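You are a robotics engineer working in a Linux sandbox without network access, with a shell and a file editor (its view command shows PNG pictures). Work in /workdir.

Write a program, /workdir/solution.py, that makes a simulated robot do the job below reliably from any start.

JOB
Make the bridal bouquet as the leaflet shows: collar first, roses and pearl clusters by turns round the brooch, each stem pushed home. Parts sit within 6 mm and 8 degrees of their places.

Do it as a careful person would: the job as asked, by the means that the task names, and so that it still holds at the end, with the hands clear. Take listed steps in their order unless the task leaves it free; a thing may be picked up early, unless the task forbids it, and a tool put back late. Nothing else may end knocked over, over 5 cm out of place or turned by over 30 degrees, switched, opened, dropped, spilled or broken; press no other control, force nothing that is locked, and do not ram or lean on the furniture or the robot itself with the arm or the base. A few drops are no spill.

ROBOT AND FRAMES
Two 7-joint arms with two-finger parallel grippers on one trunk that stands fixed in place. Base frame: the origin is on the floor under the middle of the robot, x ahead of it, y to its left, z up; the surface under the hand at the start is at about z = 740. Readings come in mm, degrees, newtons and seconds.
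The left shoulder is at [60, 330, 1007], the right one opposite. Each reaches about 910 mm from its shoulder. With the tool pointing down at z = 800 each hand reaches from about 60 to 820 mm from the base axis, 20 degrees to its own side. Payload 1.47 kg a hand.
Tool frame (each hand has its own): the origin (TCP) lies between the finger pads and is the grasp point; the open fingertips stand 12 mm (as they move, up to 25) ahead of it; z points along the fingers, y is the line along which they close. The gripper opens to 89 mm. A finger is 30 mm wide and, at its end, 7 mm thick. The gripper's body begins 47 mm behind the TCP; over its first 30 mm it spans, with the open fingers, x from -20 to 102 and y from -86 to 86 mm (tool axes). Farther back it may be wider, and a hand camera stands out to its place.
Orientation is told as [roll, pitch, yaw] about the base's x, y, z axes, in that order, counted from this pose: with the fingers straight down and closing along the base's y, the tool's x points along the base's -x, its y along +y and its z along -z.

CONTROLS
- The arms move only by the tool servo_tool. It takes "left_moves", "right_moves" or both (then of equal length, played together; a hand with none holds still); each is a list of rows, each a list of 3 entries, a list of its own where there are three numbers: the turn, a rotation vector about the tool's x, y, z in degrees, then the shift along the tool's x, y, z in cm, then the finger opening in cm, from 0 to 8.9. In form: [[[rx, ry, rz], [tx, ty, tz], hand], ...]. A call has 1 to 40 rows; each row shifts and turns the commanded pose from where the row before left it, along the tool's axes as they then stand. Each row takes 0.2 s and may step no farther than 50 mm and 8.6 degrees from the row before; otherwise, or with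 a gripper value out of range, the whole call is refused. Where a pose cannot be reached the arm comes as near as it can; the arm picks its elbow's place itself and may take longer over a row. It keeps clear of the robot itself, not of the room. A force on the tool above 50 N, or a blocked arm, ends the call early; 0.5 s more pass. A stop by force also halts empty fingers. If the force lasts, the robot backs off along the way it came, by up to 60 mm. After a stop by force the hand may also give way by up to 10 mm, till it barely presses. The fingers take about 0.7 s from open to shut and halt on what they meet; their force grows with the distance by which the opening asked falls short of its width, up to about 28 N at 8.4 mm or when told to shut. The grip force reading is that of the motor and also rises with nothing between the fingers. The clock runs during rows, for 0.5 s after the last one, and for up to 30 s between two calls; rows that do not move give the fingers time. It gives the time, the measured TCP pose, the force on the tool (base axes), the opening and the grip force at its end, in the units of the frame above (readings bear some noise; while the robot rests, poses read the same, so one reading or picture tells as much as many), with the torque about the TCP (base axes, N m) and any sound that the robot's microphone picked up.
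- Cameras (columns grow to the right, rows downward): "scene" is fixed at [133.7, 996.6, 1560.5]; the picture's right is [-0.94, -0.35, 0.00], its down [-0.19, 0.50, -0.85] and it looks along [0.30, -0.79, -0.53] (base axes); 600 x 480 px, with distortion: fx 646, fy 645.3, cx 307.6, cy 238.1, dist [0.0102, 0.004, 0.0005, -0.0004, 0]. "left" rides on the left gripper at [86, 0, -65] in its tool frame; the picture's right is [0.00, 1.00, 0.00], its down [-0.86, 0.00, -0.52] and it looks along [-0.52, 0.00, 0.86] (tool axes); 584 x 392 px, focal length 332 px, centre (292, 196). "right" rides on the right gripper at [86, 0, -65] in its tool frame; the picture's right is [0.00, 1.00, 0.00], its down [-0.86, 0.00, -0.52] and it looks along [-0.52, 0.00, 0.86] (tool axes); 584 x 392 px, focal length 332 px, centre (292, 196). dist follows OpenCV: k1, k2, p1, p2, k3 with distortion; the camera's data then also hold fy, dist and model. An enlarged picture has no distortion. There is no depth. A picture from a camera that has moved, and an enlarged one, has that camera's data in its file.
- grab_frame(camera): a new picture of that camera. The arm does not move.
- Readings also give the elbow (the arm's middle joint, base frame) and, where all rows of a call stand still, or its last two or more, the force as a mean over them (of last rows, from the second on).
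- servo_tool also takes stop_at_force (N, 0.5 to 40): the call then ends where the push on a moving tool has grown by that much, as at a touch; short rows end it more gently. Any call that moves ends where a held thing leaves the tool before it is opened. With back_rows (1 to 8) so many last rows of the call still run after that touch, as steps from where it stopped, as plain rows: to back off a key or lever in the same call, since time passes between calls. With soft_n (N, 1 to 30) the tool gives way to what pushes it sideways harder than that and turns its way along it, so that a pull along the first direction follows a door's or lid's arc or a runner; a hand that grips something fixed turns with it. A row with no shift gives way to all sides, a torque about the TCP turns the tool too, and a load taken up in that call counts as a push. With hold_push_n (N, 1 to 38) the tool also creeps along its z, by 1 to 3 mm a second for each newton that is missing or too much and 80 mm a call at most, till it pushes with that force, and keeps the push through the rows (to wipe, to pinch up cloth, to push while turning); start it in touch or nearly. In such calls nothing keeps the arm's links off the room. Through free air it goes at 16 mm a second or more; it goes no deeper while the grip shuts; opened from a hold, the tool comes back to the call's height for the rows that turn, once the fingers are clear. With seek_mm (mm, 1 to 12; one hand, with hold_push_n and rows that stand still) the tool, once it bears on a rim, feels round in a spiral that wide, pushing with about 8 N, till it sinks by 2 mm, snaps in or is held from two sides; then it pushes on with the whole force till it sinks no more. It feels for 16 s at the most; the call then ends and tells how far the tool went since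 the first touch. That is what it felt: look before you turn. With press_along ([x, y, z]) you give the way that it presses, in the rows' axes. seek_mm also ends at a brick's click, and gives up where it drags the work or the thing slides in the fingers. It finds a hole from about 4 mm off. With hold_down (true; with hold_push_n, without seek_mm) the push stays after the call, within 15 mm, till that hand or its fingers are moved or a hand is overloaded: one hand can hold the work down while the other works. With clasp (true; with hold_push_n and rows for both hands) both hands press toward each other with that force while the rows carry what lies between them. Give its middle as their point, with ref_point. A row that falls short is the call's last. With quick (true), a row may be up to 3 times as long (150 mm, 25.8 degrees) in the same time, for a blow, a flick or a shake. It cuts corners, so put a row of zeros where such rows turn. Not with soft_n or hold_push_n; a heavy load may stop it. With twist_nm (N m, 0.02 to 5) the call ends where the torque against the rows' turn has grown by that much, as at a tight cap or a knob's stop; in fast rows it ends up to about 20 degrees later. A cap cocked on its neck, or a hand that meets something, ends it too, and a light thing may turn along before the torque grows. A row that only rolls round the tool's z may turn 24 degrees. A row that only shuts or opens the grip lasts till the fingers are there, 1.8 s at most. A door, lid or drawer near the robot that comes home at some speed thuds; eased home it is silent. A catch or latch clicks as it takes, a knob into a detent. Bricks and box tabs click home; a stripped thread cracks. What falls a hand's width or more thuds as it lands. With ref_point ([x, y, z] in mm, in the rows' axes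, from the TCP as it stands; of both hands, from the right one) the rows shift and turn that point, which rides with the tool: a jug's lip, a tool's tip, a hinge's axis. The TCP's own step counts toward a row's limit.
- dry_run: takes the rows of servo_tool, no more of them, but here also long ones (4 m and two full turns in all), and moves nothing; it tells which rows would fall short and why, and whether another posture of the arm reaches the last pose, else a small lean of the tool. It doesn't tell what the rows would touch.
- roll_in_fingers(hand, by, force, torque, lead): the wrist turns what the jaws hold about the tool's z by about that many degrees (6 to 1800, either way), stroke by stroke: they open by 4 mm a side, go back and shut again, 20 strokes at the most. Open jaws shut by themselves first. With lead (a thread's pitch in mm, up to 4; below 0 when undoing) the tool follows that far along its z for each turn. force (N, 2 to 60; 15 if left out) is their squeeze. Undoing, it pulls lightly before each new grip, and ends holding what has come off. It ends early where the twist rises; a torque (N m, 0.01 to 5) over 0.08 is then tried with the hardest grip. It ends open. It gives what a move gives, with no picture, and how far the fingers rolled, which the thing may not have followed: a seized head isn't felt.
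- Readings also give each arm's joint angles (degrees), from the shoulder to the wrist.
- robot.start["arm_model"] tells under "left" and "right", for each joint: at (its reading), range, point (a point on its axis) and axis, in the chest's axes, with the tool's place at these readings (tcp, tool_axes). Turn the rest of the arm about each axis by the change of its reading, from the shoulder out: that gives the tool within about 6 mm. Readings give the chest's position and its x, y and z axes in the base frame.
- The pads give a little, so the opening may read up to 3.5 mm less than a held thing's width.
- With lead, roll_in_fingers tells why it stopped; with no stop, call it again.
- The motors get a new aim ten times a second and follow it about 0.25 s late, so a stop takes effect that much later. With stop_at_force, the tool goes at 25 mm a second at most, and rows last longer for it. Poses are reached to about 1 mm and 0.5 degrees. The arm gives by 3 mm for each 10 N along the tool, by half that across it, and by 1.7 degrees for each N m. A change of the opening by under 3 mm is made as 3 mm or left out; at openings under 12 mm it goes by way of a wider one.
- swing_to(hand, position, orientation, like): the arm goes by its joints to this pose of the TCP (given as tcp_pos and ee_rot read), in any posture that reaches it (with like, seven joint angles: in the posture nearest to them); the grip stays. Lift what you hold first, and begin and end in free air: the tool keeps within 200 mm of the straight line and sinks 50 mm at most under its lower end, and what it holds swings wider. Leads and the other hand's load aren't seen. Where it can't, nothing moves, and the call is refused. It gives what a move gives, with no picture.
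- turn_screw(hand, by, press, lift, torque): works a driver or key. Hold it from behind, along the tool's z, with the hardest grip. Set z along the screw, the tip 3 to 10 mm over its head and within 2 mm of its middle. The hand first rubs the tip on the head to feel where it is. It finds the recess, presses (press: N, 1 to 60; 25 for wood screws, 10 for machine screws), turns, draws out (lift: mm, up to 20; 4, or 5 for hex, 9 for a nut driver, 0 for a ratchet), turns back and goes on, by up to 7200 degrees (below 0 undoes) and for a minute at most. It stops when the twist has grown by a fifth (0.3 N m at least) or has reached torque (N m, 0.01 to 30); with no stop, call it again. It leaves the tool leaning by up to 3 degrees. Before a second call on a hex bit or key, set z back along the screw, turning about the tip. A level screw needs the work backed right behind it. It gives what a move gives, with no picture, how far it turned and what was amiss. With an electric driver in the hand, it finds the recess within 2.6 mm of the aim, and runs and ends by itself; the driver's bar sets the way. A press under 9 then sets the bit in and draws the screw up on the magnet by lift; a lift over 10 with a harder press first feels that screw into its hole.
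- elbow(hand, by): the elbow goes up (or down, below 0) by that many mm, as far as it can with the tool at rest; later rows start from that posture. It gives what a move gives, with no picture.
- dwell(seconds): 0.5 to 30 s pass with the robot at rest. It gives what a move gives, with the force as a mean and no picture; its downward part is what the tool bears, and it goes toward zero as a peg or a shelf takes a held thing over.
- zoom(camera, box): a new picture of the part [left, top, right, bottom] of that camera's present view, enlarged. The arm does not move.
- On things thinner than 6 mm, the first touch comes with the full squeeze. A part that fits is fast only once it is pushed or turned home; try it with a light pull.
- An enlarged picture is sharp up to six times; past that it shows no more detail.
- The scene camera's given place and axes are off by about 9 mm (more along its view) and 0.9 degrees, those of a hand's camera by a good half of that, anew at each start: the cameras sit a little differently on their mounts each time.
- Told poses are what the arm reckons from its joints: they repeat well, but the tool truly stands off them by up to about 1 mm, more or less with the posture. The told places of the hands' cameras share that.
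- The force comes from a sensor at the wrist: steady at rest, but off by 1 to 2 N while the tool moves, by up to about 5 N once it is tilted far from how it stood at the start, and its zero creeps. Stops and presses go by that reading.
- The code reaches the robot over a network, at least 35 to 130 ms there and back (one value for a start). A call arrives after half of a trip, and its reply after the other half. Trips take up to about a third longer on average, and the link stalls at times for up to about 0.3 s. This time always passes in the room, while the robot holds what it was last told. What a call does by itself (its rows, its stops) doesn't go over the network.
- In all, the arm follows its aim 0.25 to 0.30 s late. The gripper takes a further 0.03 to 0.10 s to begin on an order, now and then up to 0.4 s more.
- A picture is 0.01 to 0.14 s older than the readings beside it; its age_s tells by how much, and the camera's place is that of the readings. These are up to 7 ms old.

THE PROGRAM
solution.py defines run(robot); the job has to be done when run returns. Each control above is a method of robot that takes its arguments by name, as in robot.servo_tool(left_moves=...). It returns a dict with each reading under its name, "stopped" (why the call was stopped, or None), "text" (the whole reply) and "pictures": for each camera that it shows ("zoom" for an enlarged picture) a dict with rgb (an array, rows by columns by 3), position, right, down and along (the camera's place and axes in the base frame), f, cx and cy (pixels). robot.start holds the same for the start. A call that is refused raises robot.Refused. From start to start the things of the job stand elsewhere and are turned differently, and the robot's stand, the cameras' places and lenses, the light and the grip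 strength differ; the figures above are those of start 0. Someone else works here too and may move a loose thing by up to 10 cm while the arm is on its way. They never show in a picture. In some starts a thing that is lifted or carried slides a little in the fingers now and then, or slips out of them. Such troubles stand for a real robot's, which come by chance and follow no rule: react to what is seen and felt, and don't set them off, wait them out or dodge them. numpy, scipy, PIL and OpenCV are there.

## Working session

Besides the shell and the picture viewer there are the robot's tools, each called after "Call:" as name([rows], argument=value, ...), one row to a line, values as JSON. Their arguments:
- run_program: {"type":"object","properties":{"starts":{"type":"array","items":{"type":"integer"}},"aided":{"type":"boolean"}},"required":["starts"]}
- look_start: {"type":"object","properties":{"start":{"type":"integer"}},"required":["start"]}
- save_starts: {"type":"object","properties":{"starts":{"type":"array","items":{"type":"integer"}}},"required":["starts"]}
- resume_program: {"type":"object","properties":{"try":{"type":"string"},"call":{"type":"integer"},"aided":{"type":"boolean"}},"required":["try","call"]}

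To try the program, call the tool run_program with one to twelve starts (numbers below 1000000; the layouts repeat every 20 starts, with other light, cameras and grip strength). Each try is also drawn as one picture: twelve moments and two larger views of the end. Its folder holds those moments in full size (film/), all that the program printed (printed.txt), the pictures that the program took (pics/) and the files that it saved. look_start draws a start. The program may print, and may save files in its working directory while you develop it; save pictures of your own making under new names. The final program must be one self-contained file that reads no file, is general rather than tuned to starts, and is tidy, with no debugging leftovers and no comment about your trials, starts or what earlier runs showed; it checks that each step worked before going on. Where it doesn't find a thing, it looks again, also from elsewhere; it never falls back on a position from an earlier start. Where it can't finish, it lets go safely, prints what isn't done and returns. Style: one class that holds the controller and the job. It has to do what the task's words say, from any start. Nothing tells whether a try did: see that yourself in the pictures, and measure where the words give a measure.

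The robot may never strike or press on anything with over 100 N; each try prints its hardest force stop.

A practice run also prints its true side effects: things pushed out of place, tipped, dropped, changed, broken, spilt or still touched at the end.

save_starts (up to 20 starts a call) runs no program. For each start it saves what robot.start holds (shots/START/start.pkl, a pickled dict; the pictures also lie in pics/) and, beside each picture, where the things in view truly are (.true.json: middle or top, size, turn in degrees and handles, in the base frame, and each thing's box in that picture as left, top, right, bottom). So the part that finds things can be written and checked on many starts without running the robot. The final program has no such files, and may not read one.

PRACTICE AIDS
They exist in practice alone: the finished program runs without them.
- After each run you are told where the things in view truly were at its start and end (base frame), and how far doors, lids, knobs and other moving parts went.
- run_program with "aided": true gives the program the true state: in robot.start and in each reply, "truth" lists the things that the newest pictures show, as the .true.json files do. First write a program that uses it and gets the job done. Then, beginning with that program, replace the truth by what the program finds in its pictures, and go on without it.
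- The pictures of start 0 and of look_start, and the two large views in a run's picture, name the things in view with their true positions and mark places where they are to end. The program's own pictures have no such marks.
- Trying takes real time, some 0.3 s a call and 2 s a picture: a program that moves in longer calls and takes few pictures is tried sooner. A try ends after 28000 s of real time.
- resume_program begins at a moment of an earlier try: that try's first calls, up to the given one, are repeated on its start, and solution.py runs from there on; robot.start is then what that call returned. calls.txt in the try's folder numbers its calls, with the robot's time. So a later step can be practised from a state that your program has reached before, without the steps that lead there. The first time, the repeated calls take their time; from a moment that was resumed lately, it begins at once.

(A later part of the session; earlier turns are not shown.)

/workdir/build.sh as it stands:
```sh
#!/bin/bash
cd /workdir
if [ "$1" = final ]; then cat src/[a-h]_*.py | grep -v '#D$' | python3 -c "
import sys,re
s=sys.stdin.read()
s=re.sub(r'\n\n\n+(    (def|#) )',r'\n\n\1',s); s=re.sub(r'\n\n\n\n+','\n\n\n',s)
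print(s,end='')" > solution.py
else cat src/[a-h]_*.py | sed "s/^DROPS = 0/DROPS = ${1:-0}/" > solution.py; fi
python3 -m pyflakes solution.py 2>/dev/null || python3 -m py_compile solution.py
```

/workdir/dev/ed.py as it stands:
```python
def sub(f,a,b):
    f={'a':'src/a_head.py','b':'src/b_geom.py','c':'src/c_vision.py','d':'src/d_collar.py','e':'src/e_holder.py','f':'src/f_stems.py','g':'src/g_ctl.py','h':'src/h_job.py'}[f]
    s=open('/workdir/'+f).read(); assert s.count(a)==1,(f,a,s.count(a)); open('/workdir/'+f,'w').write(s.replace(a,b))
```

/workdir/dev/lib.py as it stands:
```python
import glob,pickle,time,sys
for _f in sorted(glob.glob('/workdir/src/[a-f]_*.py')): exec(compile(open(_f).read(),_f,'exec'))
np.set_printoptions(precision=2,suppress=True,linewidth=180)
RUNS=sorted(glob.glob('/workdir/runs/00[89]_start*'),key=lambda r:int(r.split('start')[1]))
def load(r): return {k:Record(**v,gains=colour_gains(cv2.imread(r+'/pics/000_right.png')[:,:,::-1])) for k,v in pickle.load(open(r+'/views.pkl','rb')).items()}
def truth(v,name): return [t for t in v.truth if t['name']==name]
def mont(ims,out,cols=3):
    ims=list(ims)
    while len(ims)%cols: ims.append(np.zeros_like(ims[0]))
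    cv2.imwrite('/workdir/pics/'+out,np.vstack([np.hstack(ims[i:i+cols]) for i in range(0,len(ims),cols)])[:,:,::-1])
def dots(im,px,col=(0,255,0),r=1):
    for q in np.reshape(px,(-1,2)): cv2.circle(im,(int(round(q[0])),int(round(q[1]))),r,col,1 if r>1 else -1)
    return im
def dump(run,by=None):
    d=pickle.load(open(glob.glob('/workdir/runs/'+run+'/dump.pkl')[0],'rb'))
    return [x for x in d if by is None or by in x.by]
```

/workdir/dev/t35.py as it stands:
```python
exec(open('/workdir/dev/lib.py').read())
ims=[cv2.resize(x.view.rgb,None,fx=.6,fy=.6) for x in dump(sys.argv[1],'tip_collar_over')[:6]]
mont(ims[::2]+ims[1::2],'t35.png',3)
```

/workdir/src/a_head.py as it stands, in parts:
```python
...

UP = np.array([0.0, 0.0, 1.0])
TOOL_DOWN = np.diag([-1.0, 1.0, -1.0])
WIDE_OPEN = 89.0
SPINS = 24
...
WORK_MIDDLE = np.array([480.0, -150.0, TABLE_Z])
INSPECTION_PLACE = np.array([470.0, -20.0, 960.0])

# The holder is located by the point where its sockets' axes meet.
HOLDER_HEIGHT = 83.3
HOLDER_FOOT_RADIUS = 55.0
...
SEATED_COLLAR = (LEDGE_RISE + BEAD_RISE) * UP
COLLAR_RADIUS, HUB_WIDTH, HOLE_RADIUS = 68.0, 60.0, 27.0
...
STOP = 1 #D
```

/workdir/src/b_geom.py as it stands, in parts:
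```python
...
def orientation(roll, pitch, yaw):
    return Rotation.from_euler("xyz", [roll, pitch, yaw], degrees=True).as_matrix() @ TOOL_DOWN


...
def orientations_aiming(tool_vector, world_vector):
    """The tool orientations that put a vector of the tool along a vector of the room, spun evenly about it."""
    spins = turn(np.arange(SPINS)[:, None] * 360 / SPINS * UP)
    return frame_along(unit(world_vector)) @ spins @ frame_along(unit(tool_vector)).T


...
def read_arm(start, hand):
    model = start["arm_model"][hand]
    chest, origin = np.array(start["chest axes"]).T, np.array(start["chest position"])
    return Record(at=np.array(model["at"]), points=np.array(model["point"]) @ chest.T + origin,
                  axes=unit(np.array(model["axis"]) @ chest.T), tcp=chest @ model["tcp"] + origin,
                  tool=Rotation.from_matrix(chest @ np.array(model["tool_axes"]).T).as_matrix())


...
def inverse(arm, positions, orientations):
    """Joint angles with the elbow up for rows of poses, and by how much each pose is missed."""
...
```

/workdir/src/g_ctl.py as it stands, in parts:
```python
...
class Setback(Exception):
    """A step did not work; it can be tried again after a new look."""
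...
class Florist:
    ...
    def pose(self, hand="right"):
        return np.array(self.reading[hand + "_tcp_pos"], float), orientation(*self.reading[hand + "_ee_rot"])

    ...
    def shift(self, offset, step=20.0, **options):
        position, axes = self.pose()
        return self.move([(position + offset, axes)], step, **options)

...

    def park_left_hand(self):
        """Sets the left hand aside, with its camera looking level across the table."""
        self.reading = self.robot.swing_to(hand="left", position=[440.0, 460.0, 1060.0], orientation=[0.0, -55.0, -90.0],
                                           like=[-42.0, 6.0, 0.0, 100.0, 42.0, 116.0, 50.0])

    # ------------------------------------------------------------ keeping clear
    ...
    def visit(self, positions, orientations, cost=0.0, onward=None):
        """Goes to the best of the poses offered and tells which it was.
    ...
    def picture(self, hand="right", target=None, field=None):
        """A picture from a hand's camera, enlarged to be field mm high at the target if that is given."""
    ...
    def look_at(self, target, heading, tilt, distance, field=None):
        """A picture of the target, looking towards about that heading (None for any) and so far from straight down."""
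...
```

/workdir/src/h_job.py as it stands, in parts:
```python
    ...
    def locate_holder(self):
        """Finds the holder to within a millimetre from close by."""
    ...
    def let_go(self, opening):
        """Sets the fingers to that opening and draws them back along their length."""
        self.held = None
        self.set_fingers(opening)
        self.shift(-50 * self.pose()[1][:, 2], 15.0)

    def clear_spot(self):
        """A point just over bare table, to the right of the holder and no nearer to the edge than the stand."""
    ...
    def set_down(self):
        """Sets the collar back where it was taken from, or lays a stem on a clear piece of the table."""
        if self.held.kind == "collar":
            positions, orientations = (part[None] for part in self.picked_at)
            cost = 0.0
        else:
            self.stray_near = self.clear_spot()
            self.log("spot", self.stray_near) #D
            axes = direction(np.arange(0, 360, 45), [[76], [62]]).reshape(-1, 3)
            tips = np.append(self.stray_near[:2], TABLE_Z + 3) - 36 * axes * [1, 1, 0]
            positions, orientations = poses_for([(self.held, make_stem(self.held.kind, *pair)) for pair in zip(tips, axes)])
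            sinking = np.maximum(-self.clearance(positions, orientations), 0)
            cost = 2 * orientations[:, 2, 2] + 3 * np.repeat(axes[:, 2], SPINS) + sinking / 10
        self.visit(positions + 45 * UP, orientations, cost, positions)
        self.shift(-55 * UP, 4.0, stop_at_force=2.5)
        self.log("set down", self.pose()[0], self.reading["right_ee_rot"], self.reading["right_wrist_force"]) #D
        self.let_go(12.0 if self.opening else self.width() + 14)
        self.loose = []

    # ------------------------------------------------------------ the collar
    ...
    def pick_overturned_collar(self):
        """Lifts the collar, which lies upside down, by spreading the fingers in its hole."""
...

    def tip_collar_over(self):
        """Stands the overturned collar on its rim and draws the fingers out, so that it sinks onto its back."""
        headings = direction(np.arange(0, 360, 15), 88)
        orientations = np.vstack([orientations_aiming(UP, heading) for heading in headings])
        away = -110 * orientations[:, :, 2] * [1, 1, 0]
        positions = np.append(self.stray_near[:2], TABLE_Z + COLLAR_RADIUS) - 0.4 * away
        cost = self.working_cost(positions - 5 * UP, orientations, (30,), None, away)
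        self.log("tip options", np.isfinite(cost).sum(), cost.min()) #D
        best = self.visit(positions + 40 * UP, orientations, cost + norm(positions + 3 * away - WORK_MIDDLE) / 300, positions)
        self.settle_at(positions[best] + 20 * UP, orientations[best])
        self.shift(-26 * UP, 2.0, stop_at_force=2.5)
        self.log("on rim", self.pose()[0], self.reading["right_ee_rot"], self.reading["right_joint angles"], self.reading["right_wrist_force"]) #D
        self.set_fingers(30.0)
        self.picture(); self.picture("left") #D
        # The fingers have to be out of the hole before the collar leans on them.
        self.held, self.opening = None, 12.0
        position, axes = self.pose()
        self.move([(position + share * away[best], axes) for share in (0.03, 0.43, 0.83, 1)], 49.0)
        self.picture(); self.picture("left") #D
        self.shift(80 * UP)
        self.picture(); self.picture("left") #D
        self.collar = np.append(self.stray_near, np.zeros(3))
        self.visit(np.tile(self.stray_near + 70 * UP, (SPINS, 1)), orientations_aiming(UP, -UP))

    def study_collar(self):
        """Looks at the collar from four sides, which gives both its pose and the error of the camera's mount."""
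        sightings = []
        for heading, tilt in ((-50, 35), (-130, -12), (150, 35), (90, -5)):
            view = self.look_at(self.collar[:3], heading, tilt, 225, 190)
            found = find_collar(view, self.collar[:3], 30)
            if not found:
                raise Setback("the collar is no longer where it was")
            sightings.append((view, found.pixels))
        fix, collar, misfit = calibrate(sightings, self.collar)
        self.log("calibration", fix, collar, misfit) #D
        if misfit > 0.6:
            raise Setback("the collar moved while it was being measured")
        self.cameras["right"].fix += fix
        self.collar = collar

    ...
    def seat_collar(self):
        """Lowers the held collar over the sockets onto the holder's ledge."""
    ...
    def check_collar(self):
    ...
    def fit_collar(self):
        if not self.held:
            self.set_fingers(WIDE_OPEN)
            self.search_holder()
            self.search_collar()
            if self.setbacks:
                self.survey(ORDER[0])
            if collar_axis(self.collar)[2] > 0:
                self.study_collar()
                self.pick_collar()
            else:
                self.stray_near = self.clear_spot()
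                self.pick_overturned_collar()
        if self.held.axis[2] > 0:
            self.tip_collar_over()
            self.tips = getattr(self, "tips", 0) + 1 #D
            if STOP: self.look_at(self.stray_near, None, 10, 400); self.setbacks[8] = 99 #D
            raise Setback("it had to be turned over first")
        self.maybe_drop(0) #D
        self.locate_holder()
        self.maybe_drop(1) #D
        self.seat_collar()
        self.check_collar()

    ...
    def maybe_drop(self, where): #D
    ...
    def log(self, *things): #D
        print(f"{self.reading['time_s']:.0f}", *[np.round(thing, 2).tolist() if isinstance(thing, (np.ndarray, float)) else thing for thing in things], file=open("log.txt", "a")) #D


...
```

View /workdir/pics/t35.png

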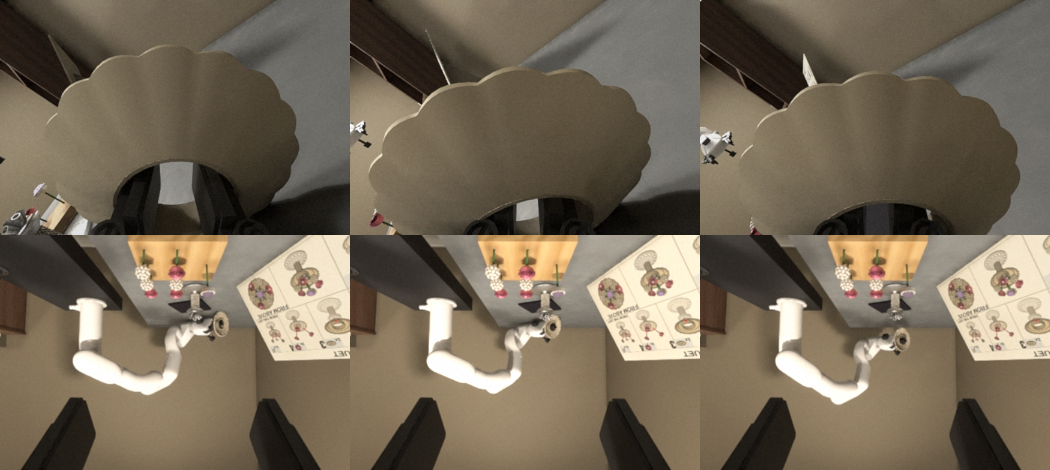

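```bash
cd /workdir && python3 - <<'E'
exec(open('/workdir/dev/ed.py').read())
s=open('src/h_job.py').read()
i=s.index('    def tip_collar_over(self):'); j=s.index('    def study_collar(self):')
s=s[:i]+'''    def seat_overturned_collar(self):
        """Passes the overturned collar to the left hand, which takes it by the hub and sets it on the holder."""
        self.visit(np.tile(HANDOVER_PLACE, (SPINS, 1)), orientations_aiming(UP, LEFT))
        self.log("handover", self.pose()[0], self.reading["right_joint angles"]) #D
        self.swing_left(self.pose()[0] + (17 + 17 + 50) * LEFT, -90.0)
        self.reach_left(50.0, HUB_WIDTH + 20, stop_at_force=4.0)
        self.reach_left(0.0, 0.0)
        self.log("left grip", self.reading["left_gripper_width"], self.reading["left_wrist_force"], self.reading["left_joint angles"]) #D
        self.picture(); self.picture("left") #D
        try:
            if abs(self.reading["left_gripper_width"] - HUB_WIDTH) > 5:
                raise Setback("the left hand did not get hold of the hub")
            self.let_go(12.0)
            self.shift(-250 * LEFT, 40.0)
            self.swing_left(self.holder.centre + SEATED_COLLAR + (17 + 150) * UP, 0.0)
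            self.reach_left(155.0, 0.0, stop_at_force=5.0)
            self.log("left touch", self.pose("left")[0] - self.holder.centre - SEATED_COLLAR, self.reading["left_joint angles"]) #D
            self.reach_left(0.0, 0.0, hold_push_n=8.0, soft_n=3.0)
            self.log("left pressed", self.pose("left")[0] - self.holder.centre - SEATED_COLLAR) #D
            self.picture(); self.picture("left") #D
        finally:
            self.reach_left(0.0, HUB_WIDTH + 20)
            self.reach_left(-150.0, WIDE_OPEN)
            self.park_left_hand()

'''+s[j:]
open('src/h_job.py','w').write(s)
sub('h','''                self.stray_near = self.clear_spot()
                self.pick_overturned_collar()
        if self.held.axis[2] > 0:
            self.tip_collar_over()
            self.tips = getattr(self, "tips", 0) + 1 #D
            if STOP: self.look_at(self.stray_near, None, 10, 400); self.setbacks[8] = 99 #D
            raise Setback("it had to be turned over first")
        self.maybe_drop(0) #D
        self.locate_holder()
        self.maybe_drop(1) #D
        self.seat_collar()
        self.check_collar()
''','''                self.pick_overturned_collar()
        self.maybe_drop(0) #D
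        self.locate_holder()
        self.maybe_drop(1) #D
        if self.held.axis[2] < 0:
            self.seat_collar()
        else:
            self.seat_overturned_collar()
        self.check_collar()
        if STOP: self.setbacks[7] = 99 #D
''')
sub('g','''    def park_left_hand(self):
        """Sets the left hand aside, with its camera looking level across the table."""
        self.reading = self.robot.swing_to(hand="left", position=[440.0, 460.0, 1060.0], orientation=[0.0, -55.0, -90.0],
                                           like=[-42.0, 6.0, 0.0, 100.0, 42.0, 116.0, 50.0])
''','''    def swing_left(self, position, pitch):
        """Swings the left hand to a place; it points straight down at a pitch of 0, and to the right at -90."""
        angles = [0.0, pitch, -90.0]
        joints, _ = inverse(self.arms["left"], position[None], orientation(*angles)[None])
        self.reading = self.robot.swing_to(hand="left", position=position.tolist(), orientation=angles, like=joints[0].tolist())

    def reach_left(self, distance, opening, **guard):
        """Moves the left hand along its fingers and sets their opening."""
        count = int(abs(distance) / 5) + 4
        self.reading = self.robot.servo_tool(left_moves=[[[0, 0, 0], [0, 0, distance / count / 10], opening / 10]] * count, **guard)

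    def park_left_hand(self):
        """Sets the left hand aside, with its camera looking level across the table."""
        self.swing_left(PARKING_PLACE, -55.0)
''')
sub('a','''UP = np.array([0.0, 0.0, 1.0])
''','''LEFT, UP = np.array([0.0, 1.0, 0.0]), np.array([0.0, 0.0, 1.0])
''')
sub('a','''INSPECTION_PLACE = np.array([470.0, -20.0, 960.0])
''','''INSPECTION_PLACE = np.array([470.0, -20.0, 960.0])
PARKING_PLACE = np.array([440.0, 460.0, 1060.0])
HANDOVER_PLACE = np.array([450.0, -40.0, 1050.0])
''')
E
./build.sh; cat > dev/t36.py <<'E'
exec(open('/workdir/dev/lib.py').read())
st=pickle.load(open('/workdir/shots/1/start.pkl','rb')); arm=read_arm(st,'left')
for p,pitch in (([440,460,1060],-55),([450,44,1050],-90),([527,-262,1010],0),([527,-262,860],0),([375,-50,1010],0),([600,-107,1010],0)):
    print(inverse(arm,np.array([p],float),orientation(0,pitch,-90)[None]))
E
python3 dev/t36.py
```

```text
(array([[-42.91,   8.52,   0.  , 101.53,  39.41, 109.11,  46.72]]), array([0.]))
(array([[  6.64,  -0.78,   0.  , 137.31,  94.82,  85.45,  43.29]]), array([0.]))
(array([[ 51.75,  66.94,   0.  ,   9.13,   0.01, 102.58, 141.73]]), array([70.75]))
(array([[ 51.75,  73.13,   0.  ,  19.99,   0.01,  85.92, 141.73]]), array([40.05]))
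(array([[ 50.37,   3.22,   0.  , 106.03,   0.  ,  70.75, 140.35]]), array([0.]))
(array([[ 39.  ,  64.67,   0.  ,  10.3 ,   0.01, 104.61, 128.99]]), array([19.64]))
```

Call:
resume_program(try="019_start1", call=37, aided=true)

```text
start 1: the program crashed; ended at 104 s after 41 calls; force stops 0; side effects: bq collar is still touched; picture: runs/027_start1/film.png
truly, at the start (base frame, mm): bouquet holder middle [514.0, -160.0, 799.0], turned -37.0 degrees; pearl collar middle [524.0, -471.0, 758.0], turned 26.0 degrees; satin rose middle [444.0, 129.0, 788.0], turned -90.0 degrees; pearl cluster middle [369.0, 65.0, 791.0], turned -90.0 degrees; satin rose middle [444.0, -1.0, 788.0], turned -90.0 degrees; pearl cluster middle [444.0, 66.0, 791.0], turned -90.0 degrees; satin rose middle [370.0, -1.0, 788.0], turned -90.0 degrees; pearl cluster middle [369.0, 130.0, 791.0], turned -90.0 degrees; diamond brooch middle [522.0, 64.0, 797.0], turned -90.0 degrees; stem stand middle [445.0, 65.0, 753.0], turned -90.0 degrees; collar stand middle [512.0, -373.0, 745.0], turned -65.0 degrees; bouquet leaflet middle [799.0, 56.0, 873.0], turned -103.0 degrees
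truly, at the end (base frame, mm): bouquet holder middle [514.0, -160.0, 799.0], turned -37.0 degrees; pearl collar middle [385.0, -164.0, 802.0], turned 103.0 degrees; satin rose middle [444.0, 129.0, 788.0], turned -90.0 degrees; pearl cluster middle [369.0, 65.0, 791.0], turned -90.0 degrees; satin rose middle [444.0, -1.0, 788.0], turned -90.0 degrees; pearl cluster middle [444.0, 66.0, 791.0], turned -90.0 degrees; satin rose middle [370.0, -1.0, 788.0], turned -90.0 degrees; pearl cluster middle [369.0, 130.0, 791.0], turned -90.0 degrees; diamond brooch middle [522.0, 64.0, 797.0], turned -90.0 degrees; stem stand middle [445.0, 65.0, 753.0], turned -90.0 degrees; collar stand middle [512.0, -373.0, 745.0], turned -65.0 degrees
Traceback (most recent call last):
  File "solution.py", line 1622, in run
    Florist(robot).make_bouquet()
    ~~~~~~~~~~~~~~~~~~~~~~~~~~~^^
  File "solution.py", line 1590, in make_bouquet
    self.fit_collar()
    ~~~~~~~~~~~~~~~^^
  File "solution.py", line 1300, in fit_collar
    self.maybe_drop(0) #D
    ~~~~~~~~~~~~~~~^^^
  File "solution.py", line 1607, in maybe_drop
    rng = np.random.default_rng(int(self.robot.start["pictures"]["scene"]["rgb"].sum())) #D
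                                    ~~~~~~~~~~~~~~~~~~~~~~~~~~~~^^^^^^^^^
KeyError: 'scene'
```

```bash
cd /workdir && grep -v "  stem" runs/027_start1/log.txt | head -24 | cut -c1-200; sed -i 's/tip_collar_over/seat_overturned_collar/' dev/t35.py; python3 dev/t35.py 027_start1
```

```text
56 holder [513.64, -161.66, 823.3] 23.19 0.59 [0.64, 0.34, 0.0]
100 in hole [-0.1, -0.6, -15.3] [0.0, -0.3, 0.8]
104 lifted [-3.0, 6.0, -7.0]Traceback (most recent call last):
  File "/workdir/dev/t35.py", line 2, in <module>
    ims=[cv2.resize(x.view.rgb,None,fx=.6,fy=.6) for x in dump(sys.argv[1],'seat_overturned_collar')[:6]]
                                                          ~~~~^^^^^^^^^^^^^^^^^^^^^^^^^^^^^^^^^^^^^^
  File "<string>", line 15, in dump
IndexError: list index out of range
```

View /workdir/pics/t35.png

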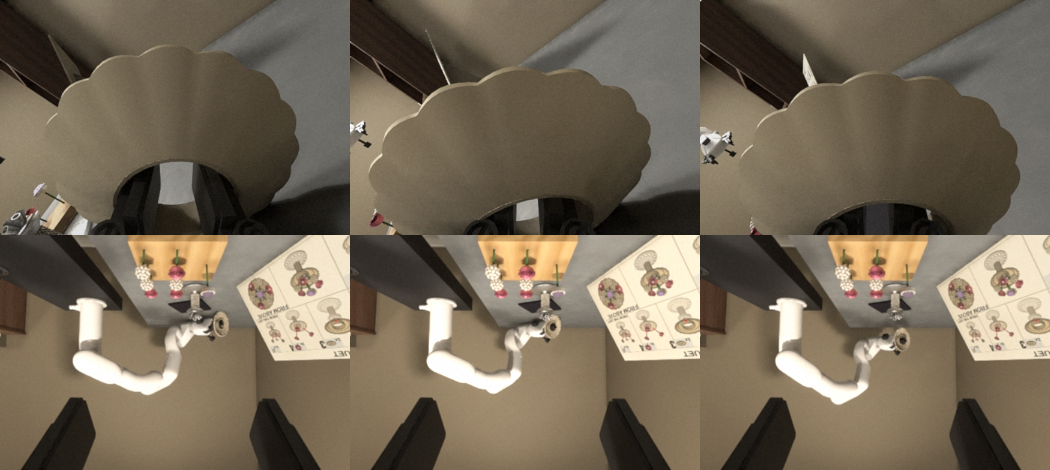

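```bash
cd /workdir && cat > dev/t36.py <<'E'
exec(open('/workdir/dev/lib.py').read())
import json
st=pickle.load(open('/workdir/shots/1/start.pkl','rb')); arm=read_arm(st,'left')
for p,a in (([450,44,1120],(0,-102,-90)),([450,44,1120],(0,-90,-90)),([450,44,1120],(0,-115,-90))):
    print(inverse(arm,np.array([p],float),orientation(*a)[None]))
for n in range(20):
    t=json.load(open(glob.glob(f'/workdir/shots/{n}/pics/*scene*.true.json')[0]))['things']
    h=[x['centre'] for x in t if 'holder' in x['name']]
    if not h: continue
    o=orientation(0,-25,-50); p=np.array([h[0][0],h[0][1],841.3])-21*o[:,2]
    j,m=inverse(arm,np.array([p,p+110*UP]),np.array([o,o])); print(n,h[0][:2],j[1],m)
E
python3 dev/t36.py
```

```text
(array([[  5.75,  -3.04,   0.  , 136.98, 102.59,  94.24,  45.93]]), array([0.]))
(array([[  6.83,  -8.43,   0.  , 134.56,  94.03,  84.51,  53.68]]), array([0.]))
(array([[  6.24,   4.51,   0.  , 138.19, 110.35, 106.06,  38.83]]), array([0.]))
0 [565.0, -83.0] [ 38.07  17.52   0.   102.98   8.71  35.29 162.02] [0. 0.]
1 [514.0, -160.0] [ 46.89  20.14   0.    99.48   2.28  35.43 175.31] [0. 0.]
2 [509.0, -136.0] [ 45.65  16.27   0.   104.97   3.32  33.86 173.29] [0. 0.]
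3 [527.0, -262.0] [  51.96   38.49    0.     71.07   -1.15   45.45 -177.43] [0. 0.]
4 [418.0, -116.0] [  51.41    2.65    0.    122.76   -1.19   29.6  -177.71] [0. 0.]
5 [493.0, -194.0] [  50.5    22.37    0.     96.25   -0.34   36.38 -179.28] [0. 0.]
6 [598.0, -107.0] [ 37.83  25.36   0.    91.54   8.17  38.88 162.55] [0. 0.]
7 [490.0, -205.0] [  51.37   23.66    0.     94.33   -0.95   37.02 -178.01] [0. 0.]
8 [529.0, -215.0] [ 49.22  30.33   0.    84.15   0.52  40.52 178.89] [0. 0.]
9 [375.0, -50.0] [  50.41  -11.93    0.    138.63   -0.35   28.3  -179.33] [0. 0.]
10 [473.0, -84.0] [ 44.55   5.02   0.   119.79   4.57  30.36 171.1 ] [0. 0.]
11 [466.0, -107.0] [ 46.81   7.09   0.   117.25   2.65  30.72 174.82] [0. 0.]
12 [460.0, -78.0] [ 45.1    2.6    0.   122.76   4.18  29.78 171.91] [0. 0.]
13 [384.0, -161.0] [  57.33    5.7     0.    118.9    -6.05   30.72 -168.16] [0. 0.]
14 [531.0, -232.0] [  50.06   33.48    0.     79.18   -0.02   42.33 -179.94] [0. 0.]
15 [476.0, -131.0] [ 47.73  11.47   0.   111.55   1.82  32.   176.39] [0. 0.]
16 [570.0, -154.0] [ 42.77  27.14   0.    89.     4.85  39.13 169.66] [0. 0.]
17 [522.0, -45.0] [ 37.84   7.11   0.   116.92   9.73  31.83 160.65] [0. 0.]
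18 [487.0, -56.0] [ 41.25   3.47   0.   121.59   7.31  30.4  165.73] [0. 0.]
19 [500.0, -133.0] [ 46.09  14.72   0.   107.12   3.03  33.24 173.91] [0. 0.]
```

```bash
cd /workdir && cat build.sh && wc -l src/*.py && cat src/a_head.py src/b_geom.py
```

```text
#!/bin/bash
cd /workdir
if [ "$1" = final ]; then cat src/[a-h]_*.py | grep -v '#D$' | python3 -c "
import sys,re
s=sys.stdin.read()
s=re.sub(r'\n\n\n+(    (def|#) )',r'\n\n\1',s); s=re.sub(r'\n\n\n\n+','\n\n\n',s)
print(s,end='')" > solution.py
else cat src/[a-h]_*.py | sed "s/^DROPS = 0/DROPS = ${1:-0}/" > solution.py; fi
python3 -m pyflakes solution.py 2>/dev/null || python3 -m py_compile solution.py
   62 src/a_head.py
  201 src/b_geom.py
  101 src/c_vision.py
  107 src/d_collar.py
   64 src/e_holder.py
  219 src/f_stems.py
  289 src/g_ctl.py
  579 src/h_job.py
 1622 total
"""Makes the bridal bouquet in the leaflet's order: collar, three roses, three pearl clusters, brooch.

The right hand does the work and finds things with its own camera. The left hand stands aside;
its camera gives a second view of each held stem. Lengths are in mm, angles in degrees.
"""
from collections import Counter
from contextlib import suppress
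from itertools import product
from types import SimpleNamespace as Record

import cv2
import numpy as np
from scipy.ndimage import map_coordinates
from scipy.optimize import least_squares, minimize
from scipy.spatial.transform import Rotation

LEFT, UP = np.array([0.0, 1.0, 0.0]), np.array([0.0, 0.0, 1.0])
TOOL_DOWN = np.diag([-1.0, 1.0, -1.0])
WIDE_OPEN = 89.0
SPINS = 24
# Along this way of the tool frame the camera sees past whatever the hand holds.
SIGHT_PAST_LOAD = np.array([-0.19, 0.5, 1.0])
# The forearm as balls, each so far from the wrist's centre along the fifth and the sixth joint's axis.
FOREARM, FOREARM_RADIUS = np.array([[0.0, 15], [0, -40], [-90, -40], [-180, -20]]), 50.0
TABLE_Z = 740.0
WORK_MIDDLE = np.array([480.0, -150.0, TABLE_Z])
INSPECTION_PLACE = np.array([470.0, -20.0, 960.0])
PARKING_PLACE = np.array([440.0, 460.0, 1060.0])
HANDOVER_PLACE = np.array([450.0, -40.0, 1050.0])

# The holder is located by the point where its sockets' axes meet.
HOLDER_HEIGHT = 83.3
HOLDER_FOOT_RADIUS = 55.0
LEDGE_RADIUS, LEDGE_RISE = 31.25, 5.0
SOCKET_TILT, SOCKET_MOUTH, SOCKET_DEPTH = 36.0, 35.0, 20.0
DROOP = 3.0
APPROACH = SOCKET_DEPTH + 30.0
MOUTH_RADII = (6.33, 4.93)
MIDDLE_SOCKET = 6
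LEAST_SOCKETS_SCORE = 0.25

# The collar is located by the middle of its ring of red beads.
BEAD_COUNT, BEAD_RING, BEAD_SIZE = 28, 50.0, 3.6
BEAD_RISE = 13.0
SEATED_COLLAR = (LEDGE_RISE + BEAD_RISE) * UP
COLLAR_RADIUS, HUB_WIDTH, HOLE_RADIUS = 68.0, 60.0, 27.0

STAND_HEIGHT = 26.0
STAND_HOLE_DEPTH = 20.0
STEM_WIDTH = 4.7
LEAST_STEM_SCORE = 0.3
# For each kind of stem: from its tip to the middle of its head, the head's radius, and how far
# the stem may point towards one finger when the head is gripped.
KINDS = {
    "rose": Record(length=73.0, radius=19.0, skew=12),
    "pearl cluster": Record(length=72.0, radius=17.0, skew=36),
    "brooch": Record(length=97.0, radius=18.0, skew=0),
}
ORDER = ["rose"] * 3 + ["pearl cluster"] * 3 + ["brooch"]
TRIES_PER_PART = 8
DROPS = 0 #D
STOP = 1 #D


# ---------------------------------------------------------------- geometry

def unit(v):
    v = np.asarray(v, float)
    return v / np.linalg.norm(v, axis=-1, keepdims=True)


def norm(v):
    return np.linalg.norm(v, axis=-1)


def ramp(values, low, high):
    return np.clip((values - low) / (high - low), 0, 1)


def angle_between(a, b):
    return np.degrees(np.arccos(np.clip(np.sum(unit(a) * unit(b), axis=-1), -1, 1)))


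def direction(heading, tilt):
    """Unit vector that leans from straight up by tilt, towards heading."""
    heading, tilt = np.broadcast_arrays(np.radians(heading), np.radians(tilt))
    return np.stack([np.cos(heading) * np.sin(tilt), np.sin(heading) * np.sin(tilt), np.cos(tilt)], -1)


def turn(rotation_vector):
    return Rotation.from_rotvec(rotation_vector, degrees=True).as_matrix()


def orientation(roll, pitch, yaw):
    return Rotation.from_euler("xyz", [roll, pitch, yaw], degrees=True).as_matrix() @ TOOL_DOWN


def frame_along(axis):
    """A rotation whose z is the given axis."""
    side = unit(np.cross(axis, [1.0, 0, 0] if abs(axis[0]) < 0.9 else [0, 1.0, 0]))
    return np.column_stack([np.cross(side, axis), side, axis])


def orientations_aiming(tool_vector, world_vector):
    """The tool orientations that put a vector of the tool along a vector of the room, spun evenly about it."""
    spins = turn(np.arange(SPINS)[:, None] * 360 / SPINS * UP)
    return frame_along(unit(world_vector)) @ spins @ frame_along(unit(tool_vector)).T


def circle(centre, axis, radius, count, phase=0.0):
    return centre + radius * direction(phase + np.arange(count) * 360 / count, 90) @ frame_along(axis).T


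def grid(centre, reach, step):
    """Rows of points that cover a level square round a point."""
    steps = np.arange(-round(reach / step), round(reach / step) + 1) * step
    return centre + np.stack(np.meshgrid(steps, steps, [0.0]), -1).reshape(-1, 3)


def segment_distance(points, a, b):
    span = b - a
    share = np.clip((points - a) @ span / max(span @ span, 1e-9), 0, 1)
    return norm(points - a - share[..., None] * span)


def cylinder_distance(points, centre, axis, radius, half_height):
    along = (points - centre) @ axis
    out = norm(points - centre - along[..., None] * axis) - radius
    over = np.abs(along) - half_height
    return np.hypot(np.maximum(out, 0), np.maximum(over, 0)) + np.minimum(np.maximum(out, over), 0)


def box_distance(points, centre, axes, half_size):
    out = np.abs((points - centre) @ axes) - half_size
    return norm(np.maximum(out, 0)) + np.minimum(out.max(-1), 0)


def hidden(eyes, points, balls):
    """For rows of sight lines: whether one of the balls (x, y, z, radius) stands in the way."""
    balls = np.reshape(balls, (-1, 1, 4))
    span, middles = points - eyes, balls[..., :3] - eyes
    share = np.clip(np.sum(middles * span, -1) / np.sum(span * span, -1), 0, 1)
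    return np.any(norm(middles - share[..., None] * span) < balls[..., 3], 0)


def fingertip_reach(opening):
    """How far the fingertips stand ahead of the TCP; they swing forward as they close."""
    return np.interp(opening, [0, 20, 37, 60, 75, 89], [24.5, 25, 24.2, 21, 17, 12])


def hand_balls(opening):
    """The hand as balls (x, y, z, radius) in the tool frame."""
    tip, pad = fingertip_reach(opening), opening / 2
    finger = [(x, pad + 3.5, tip - back, 3.5) for x in (-11.5, -4, 4, 11.5) for back in (3.5, 9)]
    finger += [(x, pad + 7, tip - back, 7.5) for x in (-8, 8) for back in (18, 27, 36)]
    finger += [(0, pad + 4, tip - 46, 14), (0, 38 + 0.35 * opening, tip - 60, 11),
               (0, 45 + 0.37 * opening, tip - 75, 12)]
    half = finger + [(0, y, z, r) for y in (11, 33) for z, r in ((-67, 23), (-92, 26))] + [(0, 16, -125, 36)]
    middle = [(0, 0, -170, 45), (0, 0, -220, 50), (-46, 0, -100, 24), (86, 0, -70, 21), (58, 0, -95, 11)]
    return np.vstack([half, np.array(half) * [1, -1, 1, 1], middle])


def part_balls(part):
    """A stem, or the held collar, as balls."""
    if part.kind == "collar":
        rims = [circle(part.centre - drop * part.axis, part.axis, radius, 16) for radius, drop in ((60, 0), (24, 6))]
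        return np.column_stack([np.vstack(rims), np.full(32, 8.0)])
    shaft = [np.append(part.tip + along * part.axis, 3.0) for along in np.arange(3, KINDS[part.kind].length, 9)]
    return np.array(shaft + [np.append(part.head, KINDS[part.kind].radius)])


def head_balls(stems, margin):
    return [np.append(stem.head, KINDS[stem.kind].radius + margin) for stem in stems]


def make_stem(kind, tip, axis, sunk=0.0):
    """A stem's axis runs from its tip to its head; sunk is how deep it stands in a hole."""
    return Record(kind=kind, tip=tip, axis=axis, head=tip + KINDS[kind].length * axis, sunk=sunk)


def poses_for(pairs):
    """For pairs of a stem in the tool frame and one in the room: the tool poses that make the two the same."""
    positions, orientations = [], []
    for held, stem in pairs:
        orientations.append(orientations_aiming(held.axis, stem.axis))
        positions.append(stem.tip - orientations[-1] @ held.tip)
    return np.concatenate(positions), np.concatenate(orientations)


def head_grips(kind):
    """Ways to hold a stem by its head, as stems in the tool frame, and how little each is liked.

    The stem may be pitched towards the camera's side or away from it, and skewed towards a finger.
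    """
    size, grips, cost = KINDS[kind], [], []
    for pitch, skew, ahead in product(range(-108, 109, 12), range(-size.skew, size.skew + 1, 12), (5, 11, 16)):
        if abs(pitch) < 50 or abs(skew) < 20:
            axis = -turn([0, pitch, 0]) @ turn([-skew, 0, 0]) @ UP
            grips.append(make_stem(kind, ahead * UP - size.length * axis, axis))
            cost.append(((pitch - 12) / 90) ** 2 + 0.3 * min(-pitch / 12, 2) * (pitch < 0) + abs(skew) / 40 + (ahead / 20) ** 2)
    return Record(stems=grips, cost=np.array(cost), width=2 * size.radius, deeper=0.0)


def shaft_grips(kind):
    """Ways to hold a lying stem by its shaft, with the ends of the fingers, which go deeper if there is room."""
    grips, cost = [], []
    for pitch, side, along, deep in product(range(66, 139, 6), (1, -1), (8, 16, 24, 32), (0, 3, 6)):
        axis = -turn([0, side * pitch, 0]) @ UP
        grips.append(make_stem(kind, (fingertip_reach(0) - deep) * UP - along * axis, axis))
        cost.append(2 - deep / 4 - along / 40 + max(pitch - 102, 0) / 24)
    return Record(stems=grips, cost=np.array(cost), width=STEM_WIDTH, deeper=6.0)


# ---------------------------------------------------------------- the arms' joints

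def read_arm(start, hand):
    model = start["arm_model"][hand]
    chest, origin = np.array(start["chest axes"]).T, np.array(start["chest position"])
    return Record(at=np.array(model["at"]), points=np.array(model["point"]) @ chest.T + origin,
                  axes=unit(np.array(model["axis"]) @ chest.T), tcp=chest @ model["tcp"] + origin,
                  tool=Rotation.from_matrix(chest @ np.array(model["tool_axes"]).T).as_matrix())


def forward(arm, joints):
    """For rows of joint angles: the TCP, the tool's axes, and each joint's point and axis."""
    count = len(joints)
    rotation, shift = np.tile(np.eye(3), (count, 1, 1)), np.zeros((count, 3))
    points, axes = np.empty((count, 7, 3)), np.empty((count, 7, 3))
    change = np.radians(joints - arm.at)[..., None, None]
    for j in range(7):
        points[:, j], axes[:, j] = rotation @ arm.points[j] + shift, rotation @ arm.axes[j]
        cross = np.cross(np.eye(3), arm.axes[j])
        rotation = rotation @ (np.eye(3) + np.sin(change[:, j]) * cross + (1 - np.cos(change[:, j])) * (cross @ cross))
        shift = points[:, j] - rotation @ arm.points[j]
    return rotation @ arm.tcp + shift, rotation @ arm.tool, points, axes


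def inverse(arm, positions, orientations):
    """Joint angles with the elbow up for rows of poses, and by how much each pose is missed."""
    free, scale = [0, 1, 3, 4, 5], 300.0
    wrist = positions - 250 * orientations[:, :, 2] - arm.points[0]
    joints = np.tile([0.0, 0, 0, 100, 0, 80, 0], (len(positions), 1))
    joints[:, 0] = np.degrees(np.arctan2(wrist[:, 1], wrist[:, 0])) * arm.axes[0][2]
    for _ in range(14):
        tcp, tool, points, axes = forward(arm, joints)
        miss = np.hstack([(positions - tcp) / scale, orientations[:, :, 2] - tool[:, :, 2]])
        slopes = np.concatenate([np.cross(axes, tcp[:, None] - points) / scale,
                                 np.cross(axes, tool[:, None, :, 2])], 2)[:, free]
        step = np.linalg.solve(slopes @ slopes.transpose(0, 2, 1) + 1e-3 * np.eye(5), slopes @ miss[..., None])[..., 0]
        joints[:, free] += np.degrees(step / np.maximum(1, np.abs(step).max(1, keepdims=True) / 0.4))
    now, wanted = tool[:, :, 0], orientations[:, :, 0]
    joints[:, 6] = np.degrees(np.arctan2(np.sum(np.cross(now, wanted) * axes[:, 6], 1), np.sum(now * wanted, 1)))
    return joints, norm(miss) * scale


def posture_cost(joints, miss):
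    """Zero for an easy posture, one near a limit of a joint, infinite where it is out of reach."""
    easy_low = np.array([-90, -35, -1, 60, -70, 35, -135])
    easy_high = np.array([110, 50, 1, 140, 70, 125, 135])
    hard_low = np.array([-130, -70, -2, 35, -115, 8, -171])
    hard_high = np.array([150, 85, 2, 176, 115, 160, 171])
    strain = np.maximum((easy_low - joints) / (easy_low - hard_low), (joints - easy_high) / (hard_high - easy_high))
    return np.where((miss < 1.5) & (strain.max(1) < 1), np.sum(np.maximum(strain, 0) ** 2, 1), np.inf)
```

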